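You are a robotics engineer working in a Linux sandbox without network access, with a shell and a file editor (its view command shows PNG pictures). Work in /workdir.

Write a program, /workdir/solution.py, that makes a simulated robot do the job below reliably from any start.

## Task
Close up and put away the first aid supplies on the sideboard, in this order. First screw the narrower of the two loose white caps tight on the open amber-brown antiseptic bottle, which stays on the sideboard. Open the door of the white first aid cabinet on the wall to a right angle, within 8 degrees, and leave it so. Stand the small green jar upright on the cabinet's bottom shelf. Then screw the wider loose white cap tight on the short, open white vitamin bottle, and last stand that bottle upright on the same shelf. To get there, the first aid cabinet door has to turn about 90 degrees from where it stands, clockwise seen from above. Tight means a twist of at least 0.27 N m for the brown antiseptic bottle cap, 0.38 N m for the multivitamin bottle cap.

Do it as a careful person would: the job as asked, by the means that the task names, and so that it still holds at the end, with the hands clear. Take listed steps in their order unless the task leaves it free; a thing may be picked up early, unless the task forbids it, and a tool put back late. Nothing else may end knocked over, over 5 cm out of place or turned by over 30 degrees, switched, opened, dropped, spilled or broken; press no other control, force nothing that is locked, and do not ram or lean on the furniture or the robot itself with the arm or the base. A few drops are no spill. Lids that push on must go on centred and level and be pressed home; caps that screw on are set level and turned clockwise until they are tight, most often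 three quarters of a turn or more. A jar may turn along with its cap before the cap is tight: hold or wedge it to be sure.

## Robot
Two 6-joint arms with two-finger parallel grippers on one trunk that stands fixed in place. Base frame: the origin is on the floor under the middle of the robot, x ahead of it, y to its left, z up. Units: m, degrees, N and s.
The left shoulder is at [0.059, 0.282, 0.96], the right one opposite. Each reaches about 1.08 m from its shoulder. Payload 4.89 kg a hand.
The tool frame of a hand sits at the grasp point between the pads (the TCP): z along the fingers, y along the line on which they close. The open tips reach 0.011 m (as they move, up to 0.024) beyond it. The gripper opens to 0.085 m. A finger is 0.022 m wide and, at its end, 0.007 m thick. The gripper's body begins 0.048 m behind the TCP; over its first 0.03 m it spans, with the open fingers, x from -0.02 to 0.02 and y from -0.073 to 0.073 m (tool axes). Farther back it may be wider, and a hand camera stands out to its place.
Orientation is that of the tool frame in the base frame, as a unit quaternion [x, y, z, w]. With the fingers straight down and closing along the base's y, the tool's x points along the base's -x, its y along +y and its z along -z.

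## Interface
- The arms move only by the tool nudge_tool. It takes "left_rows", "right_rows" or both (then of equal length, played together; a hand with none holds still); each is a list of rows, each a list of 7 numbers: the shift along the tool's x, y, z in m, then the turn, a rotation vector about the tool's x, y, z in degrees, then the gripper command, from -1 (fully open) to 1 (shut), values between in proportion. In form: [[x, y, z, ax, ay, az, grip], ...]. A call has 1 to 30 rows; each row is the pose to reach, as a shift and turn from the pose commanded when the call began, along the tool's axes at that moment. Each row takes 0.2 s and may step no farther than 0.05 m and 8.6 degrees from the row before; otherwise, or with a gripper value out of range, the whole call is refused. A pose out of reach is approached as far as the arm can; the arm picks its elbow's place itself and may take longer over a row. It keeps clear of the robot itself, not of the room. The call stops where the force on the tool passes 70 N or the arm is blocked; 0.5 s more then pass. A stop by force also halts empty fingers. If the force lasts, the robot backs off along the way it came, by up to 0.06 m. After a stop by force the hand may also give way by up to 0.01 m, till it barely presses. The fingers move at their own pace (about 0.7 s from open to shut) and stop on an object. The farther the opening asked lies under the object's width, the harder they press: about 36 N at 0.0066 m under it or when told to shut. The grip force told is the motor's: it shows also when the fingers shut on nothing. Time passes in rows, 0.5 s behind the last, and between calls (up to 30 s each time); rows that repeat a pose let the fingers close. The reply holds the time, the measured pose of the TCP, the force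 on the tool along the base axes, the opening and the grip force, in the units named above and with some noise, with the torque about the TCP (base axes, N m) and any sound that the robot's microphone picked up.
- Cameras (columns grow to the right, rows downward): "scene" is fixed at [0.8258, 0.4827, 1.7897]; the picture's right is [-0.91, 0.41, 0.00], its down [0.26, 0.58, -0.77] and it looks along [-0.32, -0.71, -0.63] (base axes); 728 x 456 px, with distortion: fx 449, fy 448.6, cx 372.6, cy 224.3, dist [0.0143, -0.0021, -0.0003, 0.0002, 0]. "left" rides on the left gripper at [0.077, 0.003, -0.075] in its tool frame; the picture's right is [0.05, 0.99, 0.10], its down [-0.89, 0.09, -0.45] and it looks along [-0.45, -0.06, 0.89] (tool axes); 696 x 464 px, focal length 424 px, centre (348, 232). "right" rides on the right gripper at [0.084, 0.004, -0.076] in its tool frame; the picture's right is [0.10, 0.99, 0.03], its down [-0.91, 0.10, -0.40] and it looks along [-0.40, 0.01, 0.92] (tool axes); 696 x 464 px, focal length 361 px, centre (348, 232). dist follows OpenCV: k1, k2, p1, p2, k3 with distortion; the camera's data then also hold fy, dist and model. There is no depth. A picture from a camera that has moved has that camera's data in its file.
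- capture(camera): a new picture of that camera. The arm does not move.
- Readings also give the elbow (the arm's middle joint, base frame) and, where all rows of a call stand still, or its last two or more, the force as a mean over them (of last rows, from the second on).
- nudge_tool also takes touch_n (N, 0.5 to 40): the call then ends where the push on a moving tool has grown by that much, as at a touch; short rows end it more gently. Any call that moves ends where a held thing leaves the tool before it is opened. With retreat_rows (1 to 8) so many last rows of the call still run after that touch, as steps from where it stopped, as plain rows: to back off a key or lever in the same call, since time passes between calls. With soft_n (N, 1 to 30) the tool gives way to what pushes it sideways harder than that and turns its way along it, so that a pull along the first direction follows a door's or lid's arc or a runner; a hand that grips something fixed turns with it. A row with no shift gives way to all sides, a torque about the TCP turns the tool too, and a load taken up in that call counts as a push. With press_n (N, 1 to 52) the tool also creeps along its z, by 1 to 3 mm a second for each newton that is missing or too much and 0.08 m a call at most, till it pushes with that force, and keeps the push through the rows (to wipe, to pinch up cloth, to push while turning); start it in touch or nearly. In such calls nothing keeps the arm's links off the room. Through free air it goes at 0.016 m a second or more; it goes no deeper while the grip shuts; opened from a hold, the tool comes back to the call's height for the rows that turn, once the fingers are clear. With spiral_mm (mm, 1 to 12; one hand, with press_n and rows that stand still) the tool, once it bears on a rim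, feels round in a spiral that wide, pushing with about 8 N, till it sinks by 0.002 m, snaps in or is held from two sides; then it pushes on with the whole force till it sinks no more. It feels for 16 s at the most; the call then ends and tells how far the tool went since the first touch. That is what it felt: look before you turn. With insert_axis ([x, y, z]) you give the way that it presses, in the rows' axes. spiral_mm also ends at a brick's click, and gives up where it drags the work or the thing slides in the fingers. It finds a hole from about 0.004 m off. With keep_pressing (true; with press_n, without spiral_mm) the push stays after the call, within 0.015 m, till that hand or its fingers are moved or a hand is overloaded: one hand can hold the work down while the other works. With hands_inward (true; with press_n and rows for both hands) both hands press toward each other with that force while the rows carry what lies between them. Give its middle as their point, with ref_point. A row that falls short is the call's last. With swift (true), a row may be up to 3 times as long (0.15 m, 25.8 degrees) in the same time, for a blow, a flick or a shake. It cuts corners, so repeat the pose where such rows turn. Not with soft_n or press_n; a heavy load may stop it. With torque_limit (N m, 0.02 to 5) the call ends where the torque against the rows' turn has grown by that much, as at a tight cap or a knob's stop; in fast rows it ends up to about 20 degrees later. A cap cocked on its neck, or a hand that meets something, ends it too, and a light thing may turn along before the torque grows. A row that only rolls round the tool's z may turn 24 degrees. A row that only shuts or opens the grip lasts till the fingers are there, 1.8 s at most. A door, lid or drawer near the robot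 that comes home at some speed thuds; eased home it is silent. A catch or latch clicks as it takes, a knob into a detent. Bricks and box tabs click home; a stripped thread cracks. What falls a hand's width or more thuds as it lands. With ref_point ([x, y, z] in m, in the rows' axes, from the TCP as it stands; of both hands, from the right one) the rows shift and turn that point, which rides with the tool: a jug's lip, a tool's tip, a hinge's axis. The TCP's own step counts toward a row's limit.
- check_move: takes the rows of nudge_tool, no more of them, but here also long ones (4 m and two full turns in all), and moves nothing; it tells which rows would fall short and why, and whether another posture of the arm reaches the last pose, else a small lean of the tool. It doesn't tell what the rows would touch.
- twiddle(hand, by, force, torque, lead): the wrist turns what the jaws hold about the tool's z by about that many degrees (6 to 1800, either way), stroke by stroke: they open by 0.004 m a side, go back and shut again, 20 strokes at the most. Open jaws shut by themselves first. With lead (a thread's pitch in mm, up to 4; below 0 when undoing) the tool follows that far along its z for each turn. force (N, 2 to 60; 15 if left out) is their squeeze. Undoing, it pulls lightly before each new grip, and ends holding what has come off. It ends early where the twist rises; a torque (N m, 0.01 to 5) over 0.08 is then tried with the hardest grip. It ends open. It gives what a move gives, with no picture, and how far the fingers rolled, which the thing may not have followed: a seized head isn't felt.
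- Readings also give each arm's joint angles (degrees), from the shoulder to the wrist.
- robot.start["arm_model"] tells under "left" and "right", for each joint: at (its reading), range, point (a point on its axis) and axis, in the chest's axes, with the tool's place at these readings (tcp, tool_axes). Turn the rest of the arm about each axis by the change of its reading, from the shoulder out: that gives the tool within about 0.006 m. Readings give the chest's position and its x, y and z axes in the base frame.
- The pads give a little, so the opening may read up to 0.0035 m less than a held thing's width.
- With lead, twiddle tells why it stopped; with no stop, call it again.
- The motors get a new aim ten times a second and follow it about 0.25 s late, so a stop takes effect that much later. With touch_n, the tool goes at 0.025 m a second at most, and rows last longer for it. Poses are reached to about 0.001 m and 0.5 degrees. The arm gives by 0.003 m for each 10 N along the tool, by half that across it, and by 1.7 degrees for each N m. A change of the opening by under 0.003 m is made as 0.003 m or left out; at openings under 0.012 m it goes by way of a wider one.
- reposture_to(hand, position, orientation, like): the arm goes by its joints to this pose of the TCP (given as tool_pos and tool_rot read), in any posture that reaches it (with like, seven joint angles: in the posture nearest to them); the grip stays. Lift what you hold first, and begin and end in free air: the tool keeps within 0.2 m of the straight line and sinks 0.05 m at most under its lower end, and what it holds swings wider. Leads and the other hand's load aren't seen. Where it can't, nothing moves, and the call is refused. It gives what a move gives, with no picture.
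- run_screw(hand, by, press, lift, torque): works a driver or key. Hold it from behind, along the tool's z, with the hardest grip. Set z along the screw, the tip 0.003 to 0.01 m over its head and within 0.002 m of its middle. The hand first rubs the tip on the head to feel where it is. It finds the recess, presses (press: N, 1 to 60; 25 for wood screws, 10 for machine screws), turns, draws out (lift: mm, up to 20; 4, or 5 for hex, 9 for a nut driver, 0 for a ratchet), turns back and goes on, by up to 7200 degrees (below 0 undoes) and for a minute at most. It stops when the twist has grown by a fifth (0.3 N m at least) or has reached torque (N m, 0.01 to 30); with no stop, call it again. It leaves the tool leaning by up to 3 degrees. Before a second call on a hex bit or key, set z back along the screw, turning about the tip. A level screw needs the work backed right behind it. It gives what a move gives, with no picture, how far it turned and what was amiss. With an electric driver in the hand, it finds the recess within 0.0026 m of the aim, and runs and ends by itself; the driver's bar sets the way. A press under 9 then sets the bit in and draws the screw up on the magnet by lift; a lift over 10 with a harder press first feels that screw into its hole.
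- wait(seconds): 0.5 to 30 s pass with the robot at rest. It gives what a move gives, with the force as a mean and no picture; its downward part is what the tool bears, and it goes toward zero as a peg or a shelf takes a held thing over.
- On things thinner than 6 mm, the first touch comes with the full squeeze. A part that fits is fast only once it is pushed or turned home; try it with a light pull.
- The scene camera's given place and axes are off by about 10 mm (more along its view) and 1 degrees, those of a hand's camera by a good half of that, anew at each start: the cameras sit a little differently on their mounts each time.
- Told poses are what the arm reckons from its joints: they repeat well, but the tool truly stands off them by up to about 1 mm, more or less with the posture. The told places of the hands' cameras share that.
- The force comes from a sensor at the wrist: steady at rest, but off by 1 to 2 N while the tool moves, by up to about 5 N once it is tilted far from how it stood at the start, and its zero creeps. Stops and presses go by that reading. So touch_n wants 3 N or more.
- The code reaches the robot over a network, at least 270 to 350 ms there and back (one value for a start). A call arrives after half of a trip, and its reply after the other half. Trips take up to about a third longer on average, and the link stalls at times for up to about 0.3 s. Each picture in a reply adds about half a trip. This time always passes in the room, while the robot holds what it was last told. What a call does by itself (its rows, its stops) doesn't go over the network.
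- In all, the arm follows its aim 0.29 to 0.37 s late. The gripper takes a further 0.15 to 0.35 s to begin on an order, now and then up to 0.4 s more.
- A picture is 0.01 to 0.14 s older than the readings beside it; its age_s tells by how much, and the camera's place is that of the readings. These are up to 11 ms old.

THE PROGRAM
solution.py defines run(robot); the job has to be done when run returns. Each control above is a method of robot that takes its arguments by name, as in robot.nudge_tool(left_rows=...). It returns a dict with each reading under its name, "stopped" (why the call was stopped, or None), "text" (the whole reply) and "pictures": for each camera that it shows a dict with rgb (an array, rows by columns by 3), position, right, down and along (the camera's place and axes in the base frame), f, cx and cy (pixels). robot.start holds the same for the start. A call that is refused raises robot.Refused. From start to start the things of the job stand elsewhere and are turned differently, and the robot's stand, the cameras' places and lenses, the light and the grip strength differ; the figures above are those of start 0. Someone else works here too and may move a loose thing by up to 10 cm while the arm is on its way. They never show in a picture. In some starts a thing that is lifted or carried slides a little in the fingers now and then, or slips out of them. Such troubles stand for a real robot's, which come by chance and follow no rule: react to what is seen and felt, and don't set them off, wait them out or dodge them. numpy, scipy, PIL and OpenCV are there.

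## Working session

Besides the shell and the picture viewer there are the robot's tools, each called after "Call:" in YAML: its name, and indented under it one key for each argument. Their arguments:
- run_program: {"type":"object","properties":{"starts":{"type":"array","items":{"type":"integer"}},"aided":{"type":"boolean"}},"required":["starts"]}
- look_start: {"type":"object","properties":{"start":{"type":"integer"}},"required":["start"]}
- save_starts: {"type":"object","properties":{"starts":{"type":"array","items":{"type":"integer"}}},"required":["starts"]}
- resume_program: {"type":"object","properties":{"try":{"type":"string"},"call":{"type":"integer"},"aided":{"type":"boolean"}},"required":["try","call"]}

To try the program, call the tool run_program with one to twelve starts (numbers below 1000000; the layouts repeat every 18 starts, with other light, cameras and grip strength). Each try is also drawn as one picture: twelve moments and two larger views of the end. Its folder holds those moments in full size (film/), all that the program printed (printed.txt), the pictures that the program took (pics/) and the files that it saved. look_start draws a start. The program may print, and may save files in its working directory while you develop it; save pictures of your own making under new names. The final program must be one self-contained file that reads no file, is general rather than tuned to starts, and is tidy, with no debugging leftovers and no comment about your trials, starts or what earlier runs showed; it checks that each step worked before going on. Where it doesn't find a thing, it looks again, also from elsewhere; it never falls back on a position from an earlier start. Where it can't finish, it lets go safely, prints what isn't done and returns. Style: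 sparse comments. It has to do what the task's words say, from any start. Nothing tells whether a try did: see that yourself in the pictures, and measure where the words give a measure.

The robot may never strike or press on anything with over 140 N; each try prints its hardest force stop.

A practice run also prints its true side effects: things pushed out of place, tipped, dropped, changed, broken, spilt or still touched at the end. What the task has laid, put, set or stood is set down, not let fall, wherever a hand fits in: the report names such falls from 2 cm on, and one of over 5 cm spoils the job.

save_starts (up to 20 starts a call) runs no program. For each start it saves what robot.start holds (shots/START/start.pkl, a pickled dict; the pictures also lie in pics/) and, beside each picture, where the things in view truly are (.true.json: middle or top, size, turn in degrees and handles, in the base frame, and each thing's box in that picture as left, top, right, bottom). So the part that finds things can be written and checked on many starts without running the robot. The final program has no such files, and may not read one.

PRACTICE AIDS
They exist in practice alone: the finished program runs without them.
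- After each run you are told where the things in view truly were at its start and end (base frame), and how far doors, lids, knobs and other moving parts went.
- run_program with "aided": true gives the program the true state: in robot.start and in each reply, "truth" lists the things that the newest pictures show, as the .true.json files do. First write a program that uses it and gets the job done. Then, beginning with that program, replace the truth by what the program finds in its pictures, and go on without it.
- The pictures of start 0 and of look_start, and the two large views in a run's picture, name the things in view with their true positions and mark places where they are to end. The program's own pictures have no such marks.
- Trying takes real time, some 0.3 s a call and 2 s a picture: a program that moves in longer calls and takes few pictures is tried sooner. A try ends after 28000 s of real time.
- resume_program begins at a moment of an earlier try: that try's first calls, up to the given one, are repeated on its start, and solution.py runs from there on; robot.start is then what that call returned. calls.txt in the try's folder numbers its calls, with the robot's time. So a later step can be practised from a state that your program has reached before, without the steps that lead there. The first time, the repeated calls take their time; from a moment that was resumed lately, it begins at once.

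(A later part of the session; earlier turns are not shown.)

```bash
cd /workdir && cat src/p3_things.py src/p5_motion.py
```

```text
# ---------------------------------------------------------------- things on the sideboard

def wood_tones(views):
    """The tones of the sideboard's top in each camera."""
    spots, tones = grid(np.arange(-0.4, 0, 0.01), np.arange(0.02, 0.6, 0.01), [0]), {}
    for view in views:
        pixels = view.project(spots)
        tones.setdefault(view.camera, []).extend(sample(view.tones, pixels[view.sees(pixels)]))
    return {camera: np.median(seen, 0) for camera, seen in tones.items()}


def outline_of(shape, pose, view):
    """The view, with points and outward normals of the outline that a round thing has in it."""
    eye = apply(np.linalg.inv(pose), view.eye)
    radii, heights = np.array(shape.outline).T
    outward, upward = np.r_[0, np.diff(heights), 0], np.r_[-1, -np.diff(radii), 1]
    points, tangents = [], []
    for k, (radius, height) in enumerate(shape.outline):
        ring = circle(radius, height, 48)
        around = unit(ring * (1, 1, 0))
        below, above = (np.sum((outward[j] * around + upward[j] * UP) * (eye - ring), 1) > 0 for j in (k, k + 1))
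        if shape.mouth_shows and eye[2] > height == heights[-1]:
            below = ~above
        points.append(ring[below != above])
        tangents.append(np.cross(UP, around[below != above]) * np.where(above, 1, -1)[below != above, None])
        if k and abs(share := (radius - upward[k] / outward[k] * (eye[2] - height)) / np.hypot(*eye[:2])) < 1:
            for side in (-1, 1):
                turn = yaw_pose(np.arctan2(eye[1], eye[0]) + side * np.arccos(share))
                low, high = apply(turn, vector(radii[k - 1:k + 1], 0, heights[k - 1:k + 1]))
                points.append(np.linspace(low, high, int(np.linalg.norm(high - low) / 0.002) + 2)[1:-1])
                tangents.append(np.broadcast_to(side * (high - low), points[-1].shape))
    points, tangents = np.vstack(points), np.vstack(tangents)
    sight = unit(eye - points)
    way = points[:, None] + np.arange(0.003, 0.07, 0.003)[:, None] * sight[:, None]
    shown = (np.hypot(way[..., 0], way[..., 1]) > shape.radius_at(way[..., 2]) - 0.0003).all(1)
    return view, apply(pose, points[shown]), unit(np.cross(tangents, sight))[shown] @ pose[:3, :3].T


def colour_score(views, shape, feet, stance=np.eye(4)):
    """For each place: how well the thing's colour fills its body there, and ends around it."""
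    levels = np.linspace(shape.coloured_from + 0.004, 0.8 * shape.height, 3)
    body = np.vstack([circle(0.7 * shape.radius_at(z), z, 6) for z in levels])
    air = np.vstack([circle(shape.radius_at(z) + 0.012, z, 8) for z in (0, shape.height)]
                    + [circle(0.005, shape.height + 0.03, 4)])
    shares = []
    for points in (apply(stance, body), apply(stance, air)):
        total, count = 0, 0.2 * len(points)
        for view in views:
            pixels = view.project(feet[:, None] + points)
            seen = view.sees(pixels)
            total = total + (sample(view.colours[shape.colour], pixels) * seen).sum(1)
            count = count + seen.sum(1)
        shares.append(total / count)
    return shares[0], 1 - shares[1]


def fit_thing(views, shape, pose, spreads=None, span=0.008, rise=0.0):
    """Pose of a thing near a guess, shifted along its level axes or as told, and how well its outline fits."""
    spreads = spreads or np.where(np.abs(pose[2, :3]) < 0.5, span, rise)
    outlines = [outline_of(shape, pose, view) for view in views]

    def score(tries):
        return sum(edge_score(view, points + (tries @ pose[:3, :3].T)[:, None], normals).sum(1)
                   for view, points, normals in outlines)

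    pose = pose @ make_pose(place=scan(score, np.zeros(3), (spreads, 0.0008)))
    axes = pose[:3, :3].T[np.flatnonzero(spreads)]
    for _ in range(2):
        amounts, agreement = fit_edges([outline_of(shape, pose, view) for view in views], lambda _: axes)
        pose = shifted(pose, amounts @ axes)
    return pose, agreement


def likely_places(views, shape, stances, count, near=None):
    """The places, on the sideboard or close round a given one, where the colours suit a thing best."""
    if near is None:
        feet = grid(np.arange(-TABLE_DEPTH, -shape.radius, 0.006), np.arange(0, 0.85, 0.006), [0])
    else:
        feet = near + grid(*[(-0.004, 0, 0.004)] * 2, [0])
    filled, ended = np.stack([colour_score(views, shape, feet, stance) for stance in stances], 1)
    score, places = (filled ** 2 * ended * (filled > 0.4)).max(0), []
    while len(places) < count and score.max() > 0.05:
        places.append(feet[score.argmax()])
        score[np.linalg.norm(feet - places[-1], axis=1) < 0.016] = 0
    return places


def best_match(views, shape, guesses):
    """How far the best of these poses exceeds the least believable fit, and that pose refined."""
    found = []
    for guess in guesses:
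        pose, agreement = fit_thing(views, shape, guess)
        (filled,), (ended,) = colour_score(views, shape, np.zeros((1, 3)), pose)
        found.append((agreement * ramp(filled, 0.25, 0.6) * ramp(ended, 0.1, 0.4), pose))
        DEBUG.append((agreement, filled, ended, pose[:3, 3]))
    quality, pose = max(found, key=lambda match: match[0], default=(0, None))
    return quality - {"white": 0.6, "pale": 0.52}.get(shape.colour, 0.4), pose


def find_thing(views, shape, near=None):
    """Foot of a thing that stands upright on the sideboard or close to a place; None if not seen."""
    places = likely_places(views, shape, [np.eye(4)], 12, near)
    excess, pose = best_match(views, shape, [make_pose(place=place) for place in places])
    return pose[:3, 3] if excess > 0 else None


def shading(views, cap, pose, unseen=0.0):
    """How unevenly a cap's top is lit in this pose: hardly at all, unless it is really the open end."""
    disc = apply(pose, np.vstack([circle(share * cap.radius, cap.height, 24) for share in (0.2, 0.4, 0.55, 0.7)]))
    facing = [view for view in views if unit(view.eye - pose[:3, 3]) @ pose[:3, 2] > 0.3]
    return np.median([sample(view.tones[..., 0], view.project(disc)).std()
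                      for view in facing if view.sees(view.project(disc)).all()] or unseen)


def find_fallen(views, shape):
    """Place and heading of a thing if it lies on its side; else None."""
    upright = [make_pose(place=place) for place in likely_places(views, shape, [np.eye(4)], 12)]
    stances = yaw_pose(np.arange(0, 360, 10) * DEG) @ shape.fallen
    lying = [shifted(stance, place) for place in likely_places(views, shape, stances[:18:3], 3) for stance in stances]
    excess, pose = best_match(views, shape, upright + lying)
    if pose is None or pose[2, 2] > 0.5:
        return None
    middle = pose @ np.linalg.inv(shape.fallen)
    excess, pose = best_match(views, shape, middle @ yaw_pose(np.arange(-6, 7, 2) * DEG) @ shape.fallen)
    middle = pose @ np.linalg.inv(shape.fallen)
    if shape in CAPS:
        middle = min(middle, middle @ yaw_pose(np.pi), key=lambda way: shading(views, shape, way @ shape.fallen, 0.11))
    return np.array([*middle[:2, 3], 0, np.arctan2(middle[1, 0], middle[0, 0])]) if excess > 0 else None


def find_bottle(views, thread, tight):
    """Feet of a bottle and its cap, or of the two as one where the cap sits on the neck."""
    cap = None if tight else find_thing(views, thread.cap)
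    bottle = find_thing(views, thread.closed if cap is None else thread.bottle)
    necks = [bottle + thread.level(turned) * UP for turned in (0, 4, 8) if cap is None and bottle is not None]
    seated = tight or any(find_thing(views, thread.cap, neck) is not None for neck in necks)
    return {thread.closed: bottle} if seated else {thread.bottle: bottle, thread.cap: cap}


def is_gone(view, shape, foot, stance=np.eye(4)):
    """Whether bare wood shows where a thing ought to be."""
    return colour_score([view], replace(shape, colour="wood", coloured_from=0), foot[None], stance)[0][0] > 0.68


def map_clutter(views, known):
    """Which cells over the sideboard may hold something other than the known (shape, foot) pairs."""
    xs, ys, heights = (corner + CELL * np.arange(count) for corner, count in zip(FIELD_CORNER, FIELD_CELLS))
    ground, votes = vector(xs[:, None], ys, 0), np.zeros(FIELD_CELLS, np.float32)
    for view in views:
        bare = cv2.morphologyEx(view.colours["wood"] * view.unmasked, cv2.MORPH_OPEN, np.ones((5, 5)))
        _, patches, sizes, _ = cv2.connectedComponentsWithStats(np.uint8(bare > 0.3))
        bare *= sizes[patches, cv2.CC_STAT_AREA] > 3000
        votes += np.dstack([sample(bare, view.project(ground + height * UP)) for height in heights])
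    doubtful = votes < 0.8
    gap = np.minimum.reduce([post_distance(ground, foot, shape.radius, 1) for shape, foot in known], initial=1)
    covered = (ndimage.binary_fill_holes(doubtful[:, :, 0] | doubtful[:, :, 1]) & (gap > 0.008)
               & (box_distance(ground, (0.006 - TABLE_DEPTH, 0.006, -1), (-0.006, 9, 1)) < 0))
    solid = ndimage.binary_opening(covered, iterations=3)
    aside = ndimage.distance_transform_edt(~solid) * CELL
    tops = np.logical_and.accumulate(doubtful, 2).sum(2) * CELL * solid
    tops = np.minimum(ndimage.maximum_filter(tops, 13), TALLEST_CLUTTER)
    overhang = np.interp(heights, (0, 0.1, 0.15), (0.002, 0.01, 0.025))
    filled = doubtful & (heights <= tops[..., None]) & (aside[..., None] <= overhang)
    filled[:, :, :3] |= (covered & (gap > 0.02))[..., None]
    return filled


DEBUG = []


# ---------------------------------------------------------------- robot control

class Driver:
    """Moves the arms and takes pictures, in terms of the room frame."""

    def __init__(self, robot):
        self.robot, start = robot, robot.start
        self.arms = [Arm(name, np.add(start["chest position"], start["arm_model"][name]["point"][0]))
                     for name in ("left", "right")]
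        self.room = Room(np.eye(4))
        self.mounts, self.woods = {arm.name: np.eye(4) for arm in self.arms}, {}
        self.read(start)
        self.views = [self.as_view(arm, start["pictures"][arm.name]) for arm in self.arms]
        self.lenses = {arm.name: np.linalg.inv(arm.pose) @ view.pose
                       for arm, view in zip(self.arms, self.views)}
        for arm in self.arms:
            arm.aim = arm.pose

    def read(self, reply):
        for arm in self.arms:
            told = {key: np.array(reply[f"{arm.name}_{key}"], float)
                    for key in ("tool_pos", "tool_rot", "force", "torque", "width", "joint angles")}
            arm.pose = self.room.robot @ make_pose(Rotation.from_quat(told["tool_rot"]).as_matrix(),
                                                   told["tool_pos"])
            arm.joints, arm.width = np.delete(told["joint angles"], 2) * DEG, float(told["width"])
            arm.force = self.room.robot[:3, :3] @ reply.get(f"{arm.name}_mean force", told["force"])
            arm.torque = self.room.robot[:3, :3] @ told["torque"]
        return reply

    def move_frame(self, origin):
        """Put the room frame at a pose that is given in the present room frame."""
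        change = np.linalg.inv(origin)
        self.room = replace(self.room, robot=change @ self.room.robot)
        for arm in self.arms:
            arm.base, arm.pose, arm.aim = change @ arm.base, change @ arm.pose, change @ arm.aim
        for view in self.views:
            self.place(view)

    def other(self, arm):
        return self.arms[arm is self.arms[0]]

    def space(self, arm, width):
        other = self.other(arm)
        return Space(arm, self.room, width, other.balls(other.joints, tool_balls(round(other.width, 3))))

    def place(self, view):
        return view.place(self.room.robot, self.mounts[view.camera], self.woods.get(view.camera))

    def as_view(self, arm, picture, close_up=False):
        hiding = [arm] if close_up else self.arms
        centres, radii = zip(*(a.balls(a.joints, tool_balls(round(a.width, 3))) for a in hiding))
        centres = apply(np.linalg.inv(self.room.robot), np.vstack(centres))
        return self.place(View(arm.name, picture, (centres, np.concatenate(radii))))

    def capture(self, arm, close_up=False):
        return self.as_view(arm, self.robot.capture(camera=arm.name)["pictures"][arm.name], close_up)

    def play(self, arm, poses, **options):
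        """Send poses as rows. Tells whether a stop that the options ask for ended the move."""
        grip = float(np.clip(1 - 2 * arm.opening / OPEN, -1, 1))
        for part in np.array_split(np.array(poses), -(-len(poses) // 30)):
            steps = np.linalg.inv(arm.aim) @ part
            turns = Rotation.from_matrix(steps[:, :3, :3]).as_rotvec(degrees=True)
            rows = np.column_stack([steps[:, :3, 3], unwound(turns), np.full(len(part), grip)])
            reply = self.read(self.robot.nudge_tool(**{f"{arm.name}_rows": rows.tolist()}, **options))
            short = any("out of reach" in key for key in reply)
            arrived = np.allclose(arm.pose, part[-1], 0, (0.008, 0.008, 0.008, 0.0012))
            arm.aim = part[-1] if arrived and not reply["stopped"] else arm.pose
            if short:
                raise Trouble(f"the {arm.name} arm fell short of its aim")
            if reply["stopped"] and not options:
                raise Trouble(reply["stopped"])
            if reply["stopped"]:
                return True
        return False

    def reposture(self, arm, joints):
        pose = np.linalg.inv(self.room.robot) @ arm.forward(joints)
        try:
            self.read(self.robot.reposture_to(
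                hand=arm.name, position=pose[:3, 3].tolist(), like=np.insert(joints / DEG, 2, 0).tolist(),
                orientation=Rotation.from_matrix(pose[:3, :3]).as_quat().tolist()))
        except self.robot.Refused:
            return False
        arm.aim = arm.pose
        return True

    def set_opening(self, arm, opening):
        if opening != arm.opening:
            arm.opening = opening
            self.play(arm, [arm.aim])

    def follow(self, arm, joints, space=None, detours=3):
        """Go through rows of joints and come to rest; singularities are crossed by the joints.

        Where the arm takes another posture on the way, a new way is sought through `space`.
        """
        joints = np.vstack([joints, joints[-1], joints[-1]])
        singular = (np.abs(posture_measures(np.vstack([arm.joints, joints]))) < 0.95).any(-1)
        for jump, run in itertools.groupby(zip(singular[:-1] | singular[1:], joints), lambda row: row[0]):
            run = np.array([row for _, row in run])
            done = self.reposture(arm, run[-1]) if jump else not self.play(arm, arm.forward(run))
            if not done or np.abs(arm.joints - run[-1]).max() > 16 * DEG:
                if space is None or not detours:
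                    raise Trouble(f"the {arm.name} arm does not take the posture planned")
                if not done:
                    self.follow(arm, free_rows(space, elbow_room(space)), space, detours - 1)
                return self.follow(arm, free_rows(space, joints[-1]), space, detours - 1)
        arm.aim = arm.pose

    def travel(self, arm, joints, opening):
        """Take the empty hand to these joints by a free way."""
        space = self.space(arm, opening)
        rows = free_rows(space, joints)
        arm.opening = opening
        self.follow(arm, rows, space)

    def line(self, arm, *goals, **options):
        return self.play(arm, np.vstack([blend(a, b, eased(row_count(np.array([a, b]), 0.4)))
                                         for a, b in zip((arm.aim, *goals), goals)]), **options)

    def back_off(self, arm, poses):
        """Go along a straight run of poses as far as the way is free."""
        gaps = self.space(arm, arm.opening).clearance(arm.inverse(poses, posture_of(arm.joints)))
        free = np.logical_and.accumulate(gaps[1:] > max(min(gaps[0], 0.008) - 0.004, -0.03))
        if free.any():
            self.line(arm, poses[free.sum()])

    def creep(self, arm, goal, **options):
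        count = int(np.linalg.norm(goal[:3, 3] - arm.aim[:3, 3]) / 0.0015) + 1
        return self.play(arm, blend(arm.aim, goal, np.linspace(0, 1, count + 1)[1:]), **options)

    def viewpoints(self, arm, eye, target, top):
        """Joints that bring the camera near a place, facing a target; the best come first."""
        count = 2500
        spread = np.linspace(0, 1, count)[:, None] ** 2
        eyes = eye + spread * (RANDOM.normal(size=(count, 3)) * (0.12, 0.12, 0.05)
                               + 0.5 * RANDOM.random((count, 1)) * (arm.base[:3, 3] - eye) * (1, 1, 0))
        along = unit(target - eyes)
        right = unit(np.cross(along, top))
        roll = RANDOM.normal(size=count) * 0.9
        lens = make_pose(np.stack([right, np.cross(along, right), along], -1), eyes) @ yaw_pose(roll)
        past_fingers = small_pose([0, 0, 0, -7 * DEG, 0, 0])
        joints = arm.inverse(lens @ past_fingers @ np.linalg.inv(self.lenses[arm.name]), posture_of(arm.joints))
        links = arm.balls(joints, WRIST_END_BALLS)[0] - eyes[:, None]
        in_picture = ramp(np.sum(unit(links) * along[:, None], -1).max(1), 0.7, 0.95)
        cost = (np.linalg.norm(eyes - eye, axis=1) + 0.04 * np.abs(roll) + 0.5 * in_picture
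                + 0.01 * np.linalg.norm(joints - arm.joints, axis=1))
        free = self.space(arm, NARROW).clearance(joints) > 0.03
        if self.room.door:
            sight_lines = np.linspace(eyes, 0.2 * eyes + 0.8 * target, 20)
            free &= self.room.door_distance(sight_lines, self.room.door).min(0) > 0.02
        return joints[free][np.argsort(cost[free])]

    def look(self, arm, eye, target, top):
        """A picture from about that place, with its upper edge towards `top`; None if out of reach."""
        for joints in self.viewpoints(arm, np.array(eye), np.array(target), np.array(top))[:60:20]:
            with suppress(NoWay):
                self.travel(arm, joints, NARROW)
                return self.capture(arm)
        return None

    def park(self, arm):
        if np.abs(arm.joints - arm.rest).max() > 8 * DEG:
            self.travel(arm, arm.rest, NARROW)


def unwound(turns):
    """Rotation vectors in degrees that run on smoothly past a half turn."""
    turns = turns.copy()
    for k in range(1, len(turns)):
        around = turns[k] - 360 * unit(turns[k])
        if np.linalg.norm(around - turns[k - 1]) < np.linalg.norm(turns[k] - turns[k - 1]):
            turns[k] = around
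    return turns


def paced(arm, path, to_joints=np.asarray, pace=1.0):
    """Rows of joints along the corner states of a path, slowing down at each corner."""
    rows = []
    for a, b in zip(path, path[1:]):
        fine = to_joints(np.linspace(a, b, 30))
        if np.isnan(fine).any():
            raise Trouble(f"the way leaves the {arm.name} arm's reach")
        count = row_count(arm.forward(fine), pace, 29 * np.abs(np.diff(fine, axis=0)).max())
        rows.extend(to_joints(a + (b - a) * eased(count)[:, None]))
    return np.reshape(rows, (-1, 6))


def free_rows(space, goal):
    """Rows of joints along a free way to a goal, slower where the way is narrow."""
    path = joint_path(space, space.arm.joints, goal)
    if path is None:
        raise NoWay(f"the {space.arm.name} arm finds no free way")
    legs, fastest = list(zip(path, path[1:])), 1 if space.load is None else 0.6
    gaps = [space.clearance(np.linspace(*leg, 20)[2:-2]).min() for leg in legs]
    return np.vstack([paced(space.arm, leg, pace=np.interp(gap, (0.018, 0.034), (0.5, fastest)))
                      for leg, gap in zip(legs, gaps)])


def elbow_room(space):
    """Joints near the present ones, and in the same posture, at which the arm stands freest."""
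    tries = space.arm.joints + 0.35 * RANDOM.normal(size=(300, 6))
    usable = within_limits(tries) & (posture_measures(tries) * posture_of(space.arm.joints) > 1.5).all(-1)
    return tries[np.argmax(space.clearance(tries) + usable)]


def eased(count):
    speed = np.minimum(np.minimum(np.arange(count) + 1, np.arange(count)[::-1] + 0.4), 3)
    return np.cumsum(speed) / speed.sum()


def row_count(poses, pace, joint_sweep=0.0):
    steps = np.linalg.inv(poses[:-1]) @ poses[1:]
    way = len(steps) * np.linalg.norm(steps[:, :3, 3], axis=1).max()
    turn = len(steps) * Rotation.from_matrix(steps[:, :3, :3]).magnitude().max()
    return int(max(way / 0.04, max(turn, joint_sweep) / (7.5 * DEG)) / pace) + 4


def blend(a, b, shares):
    turn = Rotation.from_matrix(a[:3, :3].T @ b[:3, :3]).as_rotvec()
    return make_pose(a[:3, :3] @ Rotation.from_rotvec(np.outer(shares, turn)).as_matrix(),
                     a[:3, 3] + np.outer(shares, b[:3, 3] - a[:3, 3]))


def resting_joints(arm, other, room):
    """A folded posture well away from the sideboard, the door's swing and the other arm's work."""
    joints = grid(np.arange(-150, 151, 10), [-45, -30], [70, 100], [0], [90], [0]) * DEG
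    joints[:, 3] = joints[:, 1] + joints[:, 2]
    joints = joints[posture_measures(joints)[:, 1] > 1.5]
    centres, radii = arm.balls(joints, tool_balls(NARROW))
    lane = np.vstack([np.linspace(other.base[:3, 3], (-0.4, y, 0), 12) for y in (0, 0.45)])
    apart = np.minimum(np.linalg.norm(centres[..., None, :2] - lane[:, :2], axis=-1).min(-1) - 0.15,
                       box_distance(centres, (-0.52, -0.05, -9), (0, 0.55, 9))) - radii
    facing = arm.plane(joints[:, 0])[0] @ unit(((-0.2, 0.3, 0) - arm.base[:3, 3]) * (1, 1, 0))
    score = (np.minimum(apart, 0.2).mean(1) + np.minimum(apart[:, 3:].min(1), 0.15) + 0.01 * facing
             + 20 * np.minimum(Space(arm, room, NARROW, None).clearance(joints), 0.04))
    return joints[score.argmax()]
```

```bash
cd /workdir && cat src/p1_geometry.py
```

```text
"""Cap two bottles, open the wall cabinet and stand the supplies on its bottom shelf.

All work is done in a room frame found from the pictures: origin at the back right corner of the
sideboard's top, x into the wall, y to the left, z up. Units are metres and radians. A pose is a
4 x 4 matrix, and most helpers take whole batches of poses or points.
"""
import itertools
from contextlib import contextmanager, suppress
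from dataclasses import dataclass, field, replace
from functools import cached_property, lru_cache

import cv2
import numpy as np
from scipy import ndimage
from scipy.optimize import least_squares
from scipy.spatial.distance import cdist
from scipy.spatial.transform import Rotation

DEG = np.pi / 180
AHEAD, LEFT, UP = np.eye(3)
RANDOM = np.random.default_rng(0)

TABLE_DEPTH, TABLE_LENGTH, USUAL_TABLE_HEIGHT = 0.418, 1.4, 0.8

# Cabinet sizes; places are counted from the lower end of the hinge.
DOOR_WIDTH, DOOR_HEIGHT, DOOR_THICKNESS, CABINET_DEPTH = 0.358, 0.456, 0.016, 0.147
KNOB, KNOB_RADIUS = np.array([-0.0255, -0.3128, 0.1825]), 0.016
LETTERING = np.array([0.0, -0.159, 0.329])
PANEL, SHELF_TOP, SHELF_ROOM = 0.012, 0.010, 0.138

UPPER_ARM, FOREARM, WRIST_SIDE, WRIST_LINK, TOOL_LENGTH = 0.425, 0.392, 0.134, 0.1, 0.242
JOINT_LOW = np.array([-170, -95, 2, -66, -170, -175]) * DEG
JOINT_HIGH = np.array([170, 112, 164, 273, 170, 175]) * DEG
JOINT_RESERVE = np.array([1.5, 2, 12, 2, 26, 6]) * DEG
OPEN, NARROW = 0.085, 0.014
GUARD = 0.026  # the controller keeps this far from the other arm's links


class Trouble(Exception):
    """A step did not work out; it may work after a new look."""


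class NoWay(Trouble):
    """No free way was found; the arm stands clear."""


@dataclass(frozen=True)
class Shape:
    """A round thing; its visible outline is given as (radius, height) from the foot upwards."""
    name: str
    radius: float
    height: float
    outline: tuple
    colour: str = "white"
    coloured_from: float = 0.0
    fallen_tilt: float = 90 * DEG
    mouth_shows: bool = False

    def radius_at(self, z):
        radii, heights = zip(*self.outline)
        return np.interp(z, heights, radii, left=0, right=0)

    @cached_property
    def fallen(self):
        """Its pose when it lies across the origin with its top towards x."""
        return small_pose([0, 0, self.radius, 0, self.fallen_tilt, 0]) @ make_pose(place=-0.45 * self.height * UP)


@dataclass(frozen=True)
class Thread:
    """A cap for a bottle: the height at which it starts to bite and the twist that it needs."""
    cap: Shape
    bottle: Shape
    seat: float
    twist: float

    def level(self, turned):
        return self.seat - PITCH * min(turned / (2 * np.pi), 1.5)

    @cached_property
    def closed(self):
        home = self.seat - 1.1 * PITCH
        outline = [ring for ring in self.bottle.outline if ring[1] < home]
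        outline += [(self.bottle.radius_at(home), home - 0.0002)]
        outline += [(radius, home + z) for radius, z in self.cap.outline]
        return replace(self.bottle, height=home + self.cap.height, outline=tuple(outline), mouth_shows=False)


BROWN = Shape("antiseptic bottle", 0.025, 0.132,
              ((0.022, 0), (0.0253, 0.005), (0.0252, 0.085), (0.0228, 0.099), (0.0172, 0.108),
               (0.011, 0.1165), (0.0108, 0.132)), "amber", 0.075)
VITAMIN = Shape("vitamin bottle", 0.026, 0.096,
                ((0.0233, 0), (0.0265, 0.005), (0.0266, 0.06), (0.024, 0.069), (0.0192, 0.078),
                 (0.0192, 0.088)), "pale", mouth_shows=True)
JAR = Shape("green jar", 0.0215, 0.054,
            ((0.0188, 0), (0.0212, 0.0035), (0.021, 0.024), (0.016, 0.036), (0.018, 0.04),
             (0.0176, 0.0535)), "green", fallen_tilt=96 * DEG)
NARROW_CAP = Shape("narrow cap", 0.015, 0.016, ((0.015, 0), (0.0152, 0.016)))
WIDE_CAP = Shape("wide cap", 0.022, 0.018, ((0.022, 0), (0.0215, 0.016), (0.0205, 0.018)))
BROWN_THREAD, VITAMIN_THREAD = Thread(NARROW_CAP, BROWN, 0.123, 0.27), Thread(WIDE_CAP, VITAMIN, 0.0845, 0.38)
CAPS, PITCH = (NARROW_CAP, WIDE_CAP), 0.003


# ---------------------------------------------------------------- geometry

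def unit(v):
    return v / np.maximum(np.linalg.norm(v, axis=-1, keepdims=True), 1e-12)


def vector(x, y, z):
    return np.stack(np.broadcast_arrays(x, y, z), -1).astype(float)


def make_pose(rotation=np.eye(3), place=np.zeros(3)):
    pose = np.zeros(np.broadcast_shapes(np.shape(rotation)[:-2], np.shape(place)[:-1]) + (4, 4))
    pose[..., :3, :3], pose[..., :3, 3], pose[..., 3, 3] = rotation, place, 1
    return pose


def yaw_pose(yaw, place=np.zeros(3)):
    c, s = np.cos(yaw), np.sin(yaw)
    return make_pose(np.stack([vector(c, s, 0), vector(-s, c, 0), vector(0 * c, 0, 1)], -1), place)


def small_pose(twist):
    return make_pose(Rotation.from_rotvec(twist[3:]).as_matrix(), twist[:3])


def shifted(pose, by):
    return make_pose(pose[..., :3, :3], pose[..., :3, 3] + by)


def apply(pose, points):
    return np.einsum("...ij,...j->...i", pose[..., :3, :3], points) + pose[..., :3, 3]


def grid(*axes):
    return np.stack(np.meshgrid(*axes, indexing="ij"), -1).reshape(-1, len(axes))


def circle(radius, height, count):
    turn = np.arange(count) * 2 * np.pi / count
    return vector(radius * np.cos(turn), radius * np.sin(turn), height)


def box_distance(points, low, high):
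    over = [np.maximum(low[k] - points[..., k], points[..., k] - high[k]) for k in range(3)]
    outside = np.sqrt(sum(np.maximum(o, 0) ** 2 for o in over))
    return outside + np.minimum(np.maximum.reduce(over), 0)


def post_distance(points, foot, radius, height):
    out = np.hypot(points[..., 0] - foot[0], points[..., 1] - foot[1]) - radius
    over = np.abs(points[..., 2] - foot[2] - height / 2) - height / 2
    return np.hypot(np.maximum(out, 0), np.maximum(over, 0)) + np.minimum(np.maximum(out, over), 0)


# ---------------------------------------------------------------- arm model

def tip_reach(width):
    """How far the fingertips stand beyond the TCP at this opening."""
    return np.sqrt(0.0572 ** 2 - (width / 2 - 0.005) ** 2) - 0.033


def hand_balls(width):
    """Balls (x, y, z, radius) in the tool frame that cover the gripper and its camera."""
    tip, half = tip_reach(width), width / 2
    balls = [(0, 0, z, 0.04) for z in (-0.2, -0.17, -0.14, -0.115)]
    balls += [(0.08, 0, -0.099, 0.02), (0.052, 0, -0.113, 0.012), (0, 0, -0.076, 0.028)]
    for s in (-1, 1):
        knuckle = np.array([0, s * (half + 0.019), tip - 0.05, 0.015])
        root = np.array([0, s * 0.056, 2 * tip - 0.11, 0.016])
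        balls += [*np.linspace(knuckle, root, 3), (0, s * 0.022, -0.078, 0.026),
                  (0, s * (half + 0.009), tip - 0.044, 0.014),
                  (0, s * (half / 2 + 0.011), tip / 2 - 0.062, 0.02)]
        balls += [(-0.043, s * 0.007, z, 0.0125) for z in (-0.094, -0.112)]
        for x in (-1, 1):
            balls += [(x * 0.008, s * (half + 0.004), tip - 0.0035, 0.004),
                      (x * 0.005, s * (half + 0.007), tip - 0.013, 0.0075),
                      (x * 0.005, s * (half + 0.007), tip - 0.027, 0.0075)]
    return np.array(balls)


# Balls over the links: (share of the upper arm, of the forearm, inward, along the wrist, radius).
UPPER_BALLS = ([(0, 0, 0, 0, 0.078), (0, 0, 0.07, 0, 0.066), (0, 0, 0.145, 0, 0.074), (1, 0, 0.176, 0, 0.066),
                (1, 0, 0.13, 0, 0.068), (1, 0, 0.08, 0, 0.064), (1, 0, 0.03, 0, 0.058)]
               + [(t, 0, 0.138, 0, 0.056) for t in np.linspace(0.13, 0.87, 8)])
FOREARM_BALLS = [(1, t, 0.007, 0, 0.042) for t in np.linspace(0.03, 0.9, 11)]
WRIST_BALLS = [(1, 1, -0.01, 0, 0.053), (1, 1, 0.035, 0, 0.053), (1, 1, 0.085, 0, 0.045),
               (1, 1, WRIST_SIDE, -0.016, 0.049), (1, 1, WRIST_SIDE, 0.025, 0.045),
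               (1, 1, WRIST_SIDE, 0.062, 0.045)]
LINK_BALLS = np.array(UPPER_BALLS + FOREARM_BALLS + WRIST_BALLS)
WRIST_END_BALLS = np.array([(0, 0, -0.258, 0.049), (0, 0, -0.228, 0.044)])
LOAD_RING = 8  # a held thing is covered by rings of so many balls


@lru_cache(64)
def tool_balls(width):
    return np.vstack([WRIST_END_BALLS, hand_balls(width)])


class Arm:
    """Kinematics and last known state of one arm."""

    def __init__(self, name, base):
        self.name, self.side = name, 1 if name == "left" else -1
        self.base_on_robot = self.base = make_pose(place=base)
        self.joints = self.pose = self.aim = self.force = self.torque = self.rest = None
        self.width = self.opening = OPEN

    def plane(self, q1):
        """Forward and outward directions of the plane in which the arm bends."""
        heading = np.arctan2(self.base[1, 0], self.base[0, 0]) - self.side * q1
        c, s = np.cos(heading), np.sin(heading)
        return vector(c, s, 0), self.side * vector(-s, c, 0)

    def chain(self, joints):
        forward, outward = self.plane(joints[..., 0])
        _, q2, q3, q4, q5, q6 = np.moveaxis(joints, -1, 0)[..., None]
        upper = UPPER_ARM * (np.sin(q2) * forward + np.cos(q2) * UP)
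        fore = FOREARM * (np.sin(q2 + q3) * forward + np.cos(q2 + q3) * UP)
        dip = q2 + q3 - q4
        wrist = np.cos(dip) * forward - np.sin(dip) * UP
        z = -np.cos(q5) * outward - np.sin(q5) * (np.sin(dip) * forward + np.cos(dip) * UP)
        x = -wrist * np.cos(q6) + self.side * np.cross(z, wrist) * np.sin(q6)
        tcp = (self.base[:3, 3] + upper + fore - WRIST_SIDE * outward + WRIST_LINK * wrist
               + TOOL_LENGTH * z)
        links = np.stack([upper, fore, -outward, wrist], -2)
        return links, make_pose(np.stack([x, np.cross(z, x), z], -1), tcp)

    def forward(self, joints):
        return self.chain(joints)[1]

    def inverse(self, pose, posture):
        """Joints for a posture (signs of wrist and shoulder); NaN where out of reach."""
        flip, shoulder = posture
        z = pose[..., :3, 2]
        centre = pose[..., :3, 3] - TOOL_LENGTH * z - self.base[:3, 3]
        local = centre @ self.base[:3, :3]
        with np.errstate(invalid="ignore"):
            skew = np.arcsin(WRIST_SIDE / np.hypot(local[..., 0], local[..., 1]))
            q1 = (-self.side * np.arctan2(local[..., 1], local[..., 0])
                  - np.where(shoulder > 0, skew, np.pi - skew))
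            forward, outward = self.plane(q1)
            q5 = flip * np.arccos(np.clip(-np.sum(z * outward, -1), -1, 1))
            dip = np.arctan2(-flip * np.sum(z * forward, -1), -flip * z[..., 2])
            out = np.sum(centre * forward, -1) - WRIST_LINK * np.cos(dip)
            high = centre[..., 2] + WRIST_LINK * np.sin(dip)
            q3 = np.arccos((out ** 2 + high ** 2 - UPPER_ARM ** 2 - FOREARM ** 2)
                           / (2 * UPPER_ARM * FOREARM))
        q2 = np.arctan2(out, high) - np.arctan2(FOREARM * np.sin(q3),
                                                UPPER_ARM + FOREARM * np.cos(q3))
        wrist = np.cos(dip)[..., None] * forward - np.sin(dip)[..., None] * UP
        x = pose[..., :3, 0]
        q6 = np.arctan2(self.side * np.sum(np.cross(z, wrist) * x, -1), -np.sum(wrist * x, -1))
        middle = (JOINT_LOW + JOINT_HIGH) / 2
        joints = np.stack([q1, q2, q3, q2 + q3 - dip, q5, q6], -1)
        joints = (joints - middle + np.pi) % (2 * np.pi) - np.pi + middle
        usable = within_limits(joints) & (np.abs(posture_measures(joints)) > 1).all(-1)
        return np.where(usable[..., None], joints, np.nan)

    def balls(self, joints, on_tool):
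        """Centres and radii of the balls over the links, then of those on the tool."""
        links, tool = self.chain(joints)
        moved = on_tool[:, :3] @ np.swapaxes(tool[..., :3, :3], -1, -2) + tool[..., None, :3, 3]
        centres = np.concatenate([self.base[:3, 3] + LINK_BALLS[:, :4] @ links, moved], -2)
        return centres, np.concatenate([LINK_BALLS[:, 4], on_tool[:, 3]])


def within_limits(joints):
    return ((joints > JOINT_LOW + JOINT_RESERVE) & (joints < JOINT_HIGH - JOINT_RESERVE)).all(-1)


def posture_measures(joints):
    """Signed distances from the wrist and shoulder singularities; under 1 is too near."""
    _, q2, q3, q4, q5, _ = np.moveaxis(joints, -1, 0)
    out = UPPER_ARM * np.sin(q2) + FOREARM * np.sin(q2 + q3) + WRIST_LINK * np.cos(q2 + q3 - q4)
    return np.stack([q5 / (12 * DEG), out / 0.06], -1)


def posture_of(joints):
    return tuple(np.sign(posture_measures(joints)))


# ---------------------------------------------------------------- room model

CELL = 0.004
FIELD_CORNER = np.array([-0.5, -0.08, 0.0])
FIELD_CELLS = (126, 251, 76)
TALLEST_CLUTTER = 0.24


def distance_field(filled):
    return (ndimage.distance_transform_edt(~filled).astype(np.float32) - 0.5) * CELL


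@dataclass(frozen=True)
class Room:
    """What is known of the surroundings. Whatever has not been seen yet counts as blocked."""
    robot: np.ndarray
    hinge: np.ndarray = None
    door: float = 0.0
    clutter: np.ndarray = None
    things: dict = field(default_factory=dict)
    shelf_boxes: tuple = ()

    def where(self, shape):
        if shape not in self.things:
            raise Trouble(f"the {shape.name} is not to be seen")
        return self.things[shape]

    def without(self, *shapes):
        return replace(self, things={s: p for s, p in self.things.items() if s not in shapes})

    def with_thing(self, shape, foot):
        return replace(self, things={**self.things, shape: np.asarray(foot, float)})

    @cached_property
    def boxes(self):
        seen_to = 0 if self.clutter is None else FIELD_CORNER[1] + CELL * FIELD_CELLS[1] - 0.06
        boxes = [((0, -9, -9), (9, 9, 9)),
                 ((-TABLE_DEPTH - 0.025, 0, -9), (0, TABLE_LENGTH, -0.06)),
                 ((-TABLE_DEPTH, seen_to, 0), (0, TABLE_LENGTH, TALLEST_CLUTTER))]
        if self.hinge is None:
            return boxes + [((-0.2, -9, TALLEST_CLUTTER), (0, 9, 9))]
        front, wide, high = DOOR_THICKNESS, DOOR_WIDTH + 0.002, DOOR_HEIGHT + 0.002
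        carcass = [((front, -wide, -0.002), (1, 0.002, SHELF_TOP)),
                   ((front, -wide, SHELF_TOP + SHELF_ROOM), (1, 0.002, high)),
                   ((front, -wide, 0), (1, PANEL - wide, high)),
                   ((front, -2 * PANEL, 0), (1, 0.002, high)), *self.shelf_boxes]
        return boxes + [(self.hinge + low, self.hinge + top) for low, top in carcass]

    def door_distance(self, points, angle, knob=True):
        local = apply(yaw_pose(angle), points - self.hinge)
        gap = box_distance(local, (0, -DOOR_WIDTH, 0), (DOOR_THICKNESS, 0, DOOR_HEIGHT))
        return np.minimum(gap, np.linalg.norm(local - KNOB, axis=-1) - 0.018) if knob else gap

    def door_balls(self):
        centres = grid([DOOR_THICKNESS / 2], np.linspace(0.01 - DOOR_WIDTH, 0, 16), np.linspace(0.01, 0.25, 11))
        return apply(yaw_pose(-self.door, self.hinge), centres), np.full(len(centres), 0.018)

    def loose_distance(self, points):
        gaps = [post_distance(points, foot, shape.radius, shape.height + 0.004)
                for shape, foot in self.things.items()]
        if self.clutter is not None:
            index = (points - FIELD_CORNER) / CELL
            inside = np.clip(index, 0, np.array(FIELD_CELLS) - 1)
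            near = self.clutter[tuple(np.moveaxis(np.rint(inside).astype(int), -1, 0))]
            gaps.append(near + 0.7 * CELL * np.abs(index - inside).max(-1))
        return np.minimum.reduce(gaps + [np.ones(points.shape[:-1])])

    def fixed_distance(self, points):
        return np.minimum.reduce([box_distance(points, *box) for box in self.boxes])

    def trunk_distance(self, points):
        local = apply(np.linalg.inv(self.robot), points)
        return np.minimum.reduce([box_distance(local, (-0.15, -0.57, 0), (0.15, 0.57, 0.8)),
                                  post_distance(local, (-0.1, 0, 0.8), 0.04, 0.75),
                                  box_distance(local, (-0.13, -0.11, 1.45), (0.05, 0.11, 1.64))])


@dataclass(frozen=True)
class Space:
    """The room as one arm meets it.

    `low` is for hands whose grip keeps them off the sideboard; a load may tilt as far as `lean`.
    """
    arm: Arm
    room: Room
    width: float
    other: tuple
    load: np.ndarray = None
    low: bool = False
    lean: float = np.pi

    def clearance(self, joints, door=None):
        """Least gap for each row of joints, -1 for NaN. With door angles, the knob is held."""
        gaps = np.full(joints.shape[:-1], -1.0)
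        valid = np.isfinite(joints).all(-1)
        angles = np.broadcast_to(self.room.door if door is None else door, valid.shape)[valid]
        joints = joints[valid]
        parts = [self.gaps(joints[k:k + 400], angles[k:k + 400, None], door is None)
                 for k in range(0, len(joints), 400)]
        gaps[valid] = np.concatenate(parts or [[]])
        return gaps

    def gaps(self, joints, door, knob):
        own = tool_balls(self.width)
        on_tool = own if self.load is None else np.vstack([own, self.load])
        centres, radii = self.arm.balls(joints, on_tool)
        gap = box_distance(centres, (-TABLE_DEPTH, 0, -9), (0, TABLE_LENGTH, 0))
        if self.low:
            lowest = np.full(len(on_tool), 0.003)
            lowest[:len(own)] = np.where(own[:, 2] > -0.02, 0.003, own[:, 3] + 0.002)
            gap[:, len(LINK_BALLS):] += gap[:, len(LINK_BALLS):] > lowest
        gap = np.minimum.reduce([gap, self.room.fixed_distance(centres), self.room.loose_distance(centres),
                                 self.room.trunk_distance(centres) - 0.006])
        if self.room.hinge is not None:
            gap = np.minimum(gap, self.room.door_distance(centres, door, knob))
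        gap[:, :len(LINK_BALLS)] -= 0.005
        if self.other is not None:
            near = box_distance(centres, self.other[0].min(0), self.other[0].max(0)) < 0.14 + radii
            hands = (np.nonzero(near)[1] >= len(LINK_BALLS))[:, None]
            apart = cdist(centres[near], self.other[0]) - self.other[1]
            apart[:, len(LINK_BALLS):] += GUARD * hands
            gap[near] = np.minimum(gap[near], apart.min(-1) - GUARD - 0.002)
        least = (gap - radii).min(-1)
        if self.load is not None:
            axis = unit(centres[:, -1] - centres[:, -1 - LOAD_RING])
            least = np.minimum(least, 0.3 * (self.lean - np.arccos(np.clip(axis[:, 2], -1, 1))))
        upper, fore = len(UPPER_BALLS), len(UPPER_BALLS) + len(FOREARM_BALLS)
        for a, b in ((slice(upper), slice(fore, None)), (slice(upper, fore), slice(len(LINK_BALLS) + 2, None))):
            square = ((centres[:, a] ** 2).sum(-1)[:, :, None] + (centres[:, b] ** 2).sum(-1)[:, None]
                      - 2 * centres[:, a] @ np.swapaxes(centres[:, b], 1, 2))
            apart = np.sqrt(np.abs(square)) - radii[a, None] - radii[b]
            least = np.minimum(least, 2 * (apart.min((1, 2)) - 0.02))
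        return least


# ---------------------------------------------------------------- path search

class Search:
    """Two-tree random search through any set of coordinates that can be turned into joints."""

    def __init__(self, space, low, high, scale, to_joints=np.asarray):
        self.space, self.to_joints = space, to_joints
        self.low, self.high, self.scale = np.array(low), np.array(high), np.array(scale)
        self.margin, self.ends, self.crossings = 0.0, [], None

    def length(self, path):
        return np.linalg.norm(np.diff(path, axis=0) * self.scale, axis=1).sum()

    def advance(self, a, b):
        """The farthest free state on the way from a to b, and whether that is b."""
        states = np.linspace(a, b, int(self.length([a, b]) / max(self.margin, 0.008)) + 3)
        joints = self.to_joints(states)
        margin = np.full(len(states), self.margin)
        for end, gap in self.ends:
            away = np.linalg.norm((states - end) * self.scale, axis=1)
            margin = np.minimum(margin, gap - 0.001 + 0.1 * np.maximum(away - 0.02, 0))
        step = np.abs(np.diff(joints, axis=0)).max(-1)
        measures = posture_measures(joints)
        singular = np.abs(measures[1:]) < 1
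        # A singularity is crossed only where the goal asks for it, and briskly.
        brisk = self.crossings & (np.abs(np.diff(measures, axis=0)) > 3 * step[:, None])
        free = (self.space.clearance(joints[1:]) >= margin[1:]) & (step < 0.3) & (brisk | ~singular).all(-1)
        stops = np.flatnonzero(np.logical_and.accumulate(free) & ~singular.any(-1)) + 1
        if len(stops) and stops[-1] == len(step):
            return b, True
        return states[stops[-2]] if len(stops) > 1 else a, False

    def grow(self, start, goal, tries):
        trees = [([start], [None]), ([goal], [None])]
        for turn in range(tries):
            target, tips = RANDOM.uniform(self.low, self.high), []
            for states, parents in (trees[turn % 2], trees[1 - turn % 2]):
                near = np.argmin(np.linalg.norm((np.array(states) - target) * self.scale, axis=1))
                if not tips:
                    moved = RANDOM.random(len(start)) < RANDOM.choice([0.5, 1])
                    target = states[near] + (target - states[near]) * moved * RANDOM.uniform(0.2, 0.8)
                target, arrived = self.advance(states[near], target)
                if self.length([states[near], target]) < 0.005 and not (arrived and tips):
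                    break
                states.append(target)
                parents.append(near)
                tips.append(arrived)
            if tips[1:] == [True]:
                return branch(*trees[0])[::-1] + branch(*trees[1])[1:]
        return None

    def shorten(self, path):
        for _ in range(60):
            if len(path) < 3:
                break
            i, j = sorted(RANDOM.choice(len(path) - 1, 2, replace=False))
            a = path[i] + (path[i + 1] - path[i]) * RANDOM.random()
            b = path[j] + (path[j + 1] - path[j]) * RANDOM.random()
            if (self.length([a, b]) < 0.95 * self.length([a, *path[i + 1:j + 1], b])
                    and (np.abs(posture_measures(self.to_joints(a))) > 1).all() and self.advance(a, b)[1]):
                path = path[:i + 1] + [a, b] + path[j + 1:]
        short, i = [path[0]], 0
        while i < len(path) - 1:
            i = next((j for j in range(len(path) - 1, i + 1, -1) if self.advance(path[i], path[j])[1]), i + 1)
            short.append(path[i])
        return short

    def path(self, start, goal, margins, tries=400, choice=3):
        """Corner states of a free path that keeps the first of the margins it can; else None."""
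        ends = self.to_joints(np.array([start, goal]))
        gaps, measures = self.space.clearance(ends), posture_measures(ends)
        if gaps[0] < -0.02 or gaps[1] < -0.002:
            return None
        self.ends = list(zip((start, goal), gaps))
        self.crossings = measures[0] * np.sign(measures[1]) < 1
        for self.margin in margins:
            if self.advance(start, goal)[1]:
                return [start, goal]
            found = []
            while len(found) < choice and (path := self.grow(start, goal, tries)):
                found.append(self.shorten(path))
            if found:
                return min(found, key=self.length)
        return None


def branch(states, parents):
    path, k = [], len(states) - 1
    while k is not None:
        path.append(states[k])
        k = parents[k]
    return path


def joint_path(space, start, goal, quick=False):
    search = Search(space, JOINT_LOW + JOINT_RESERVE, JOINT_HIGH - JOINT_RESERVE,
                    (0.7, 0.7, 0.5, 0.28, 0.26, 0.1))
    if quick:
        return search.path(start, goal, (0.014,), 300, 1)
    return search.path(start, goal, (0.035, 0.027, 0.02, 0.012, 0.01))
```

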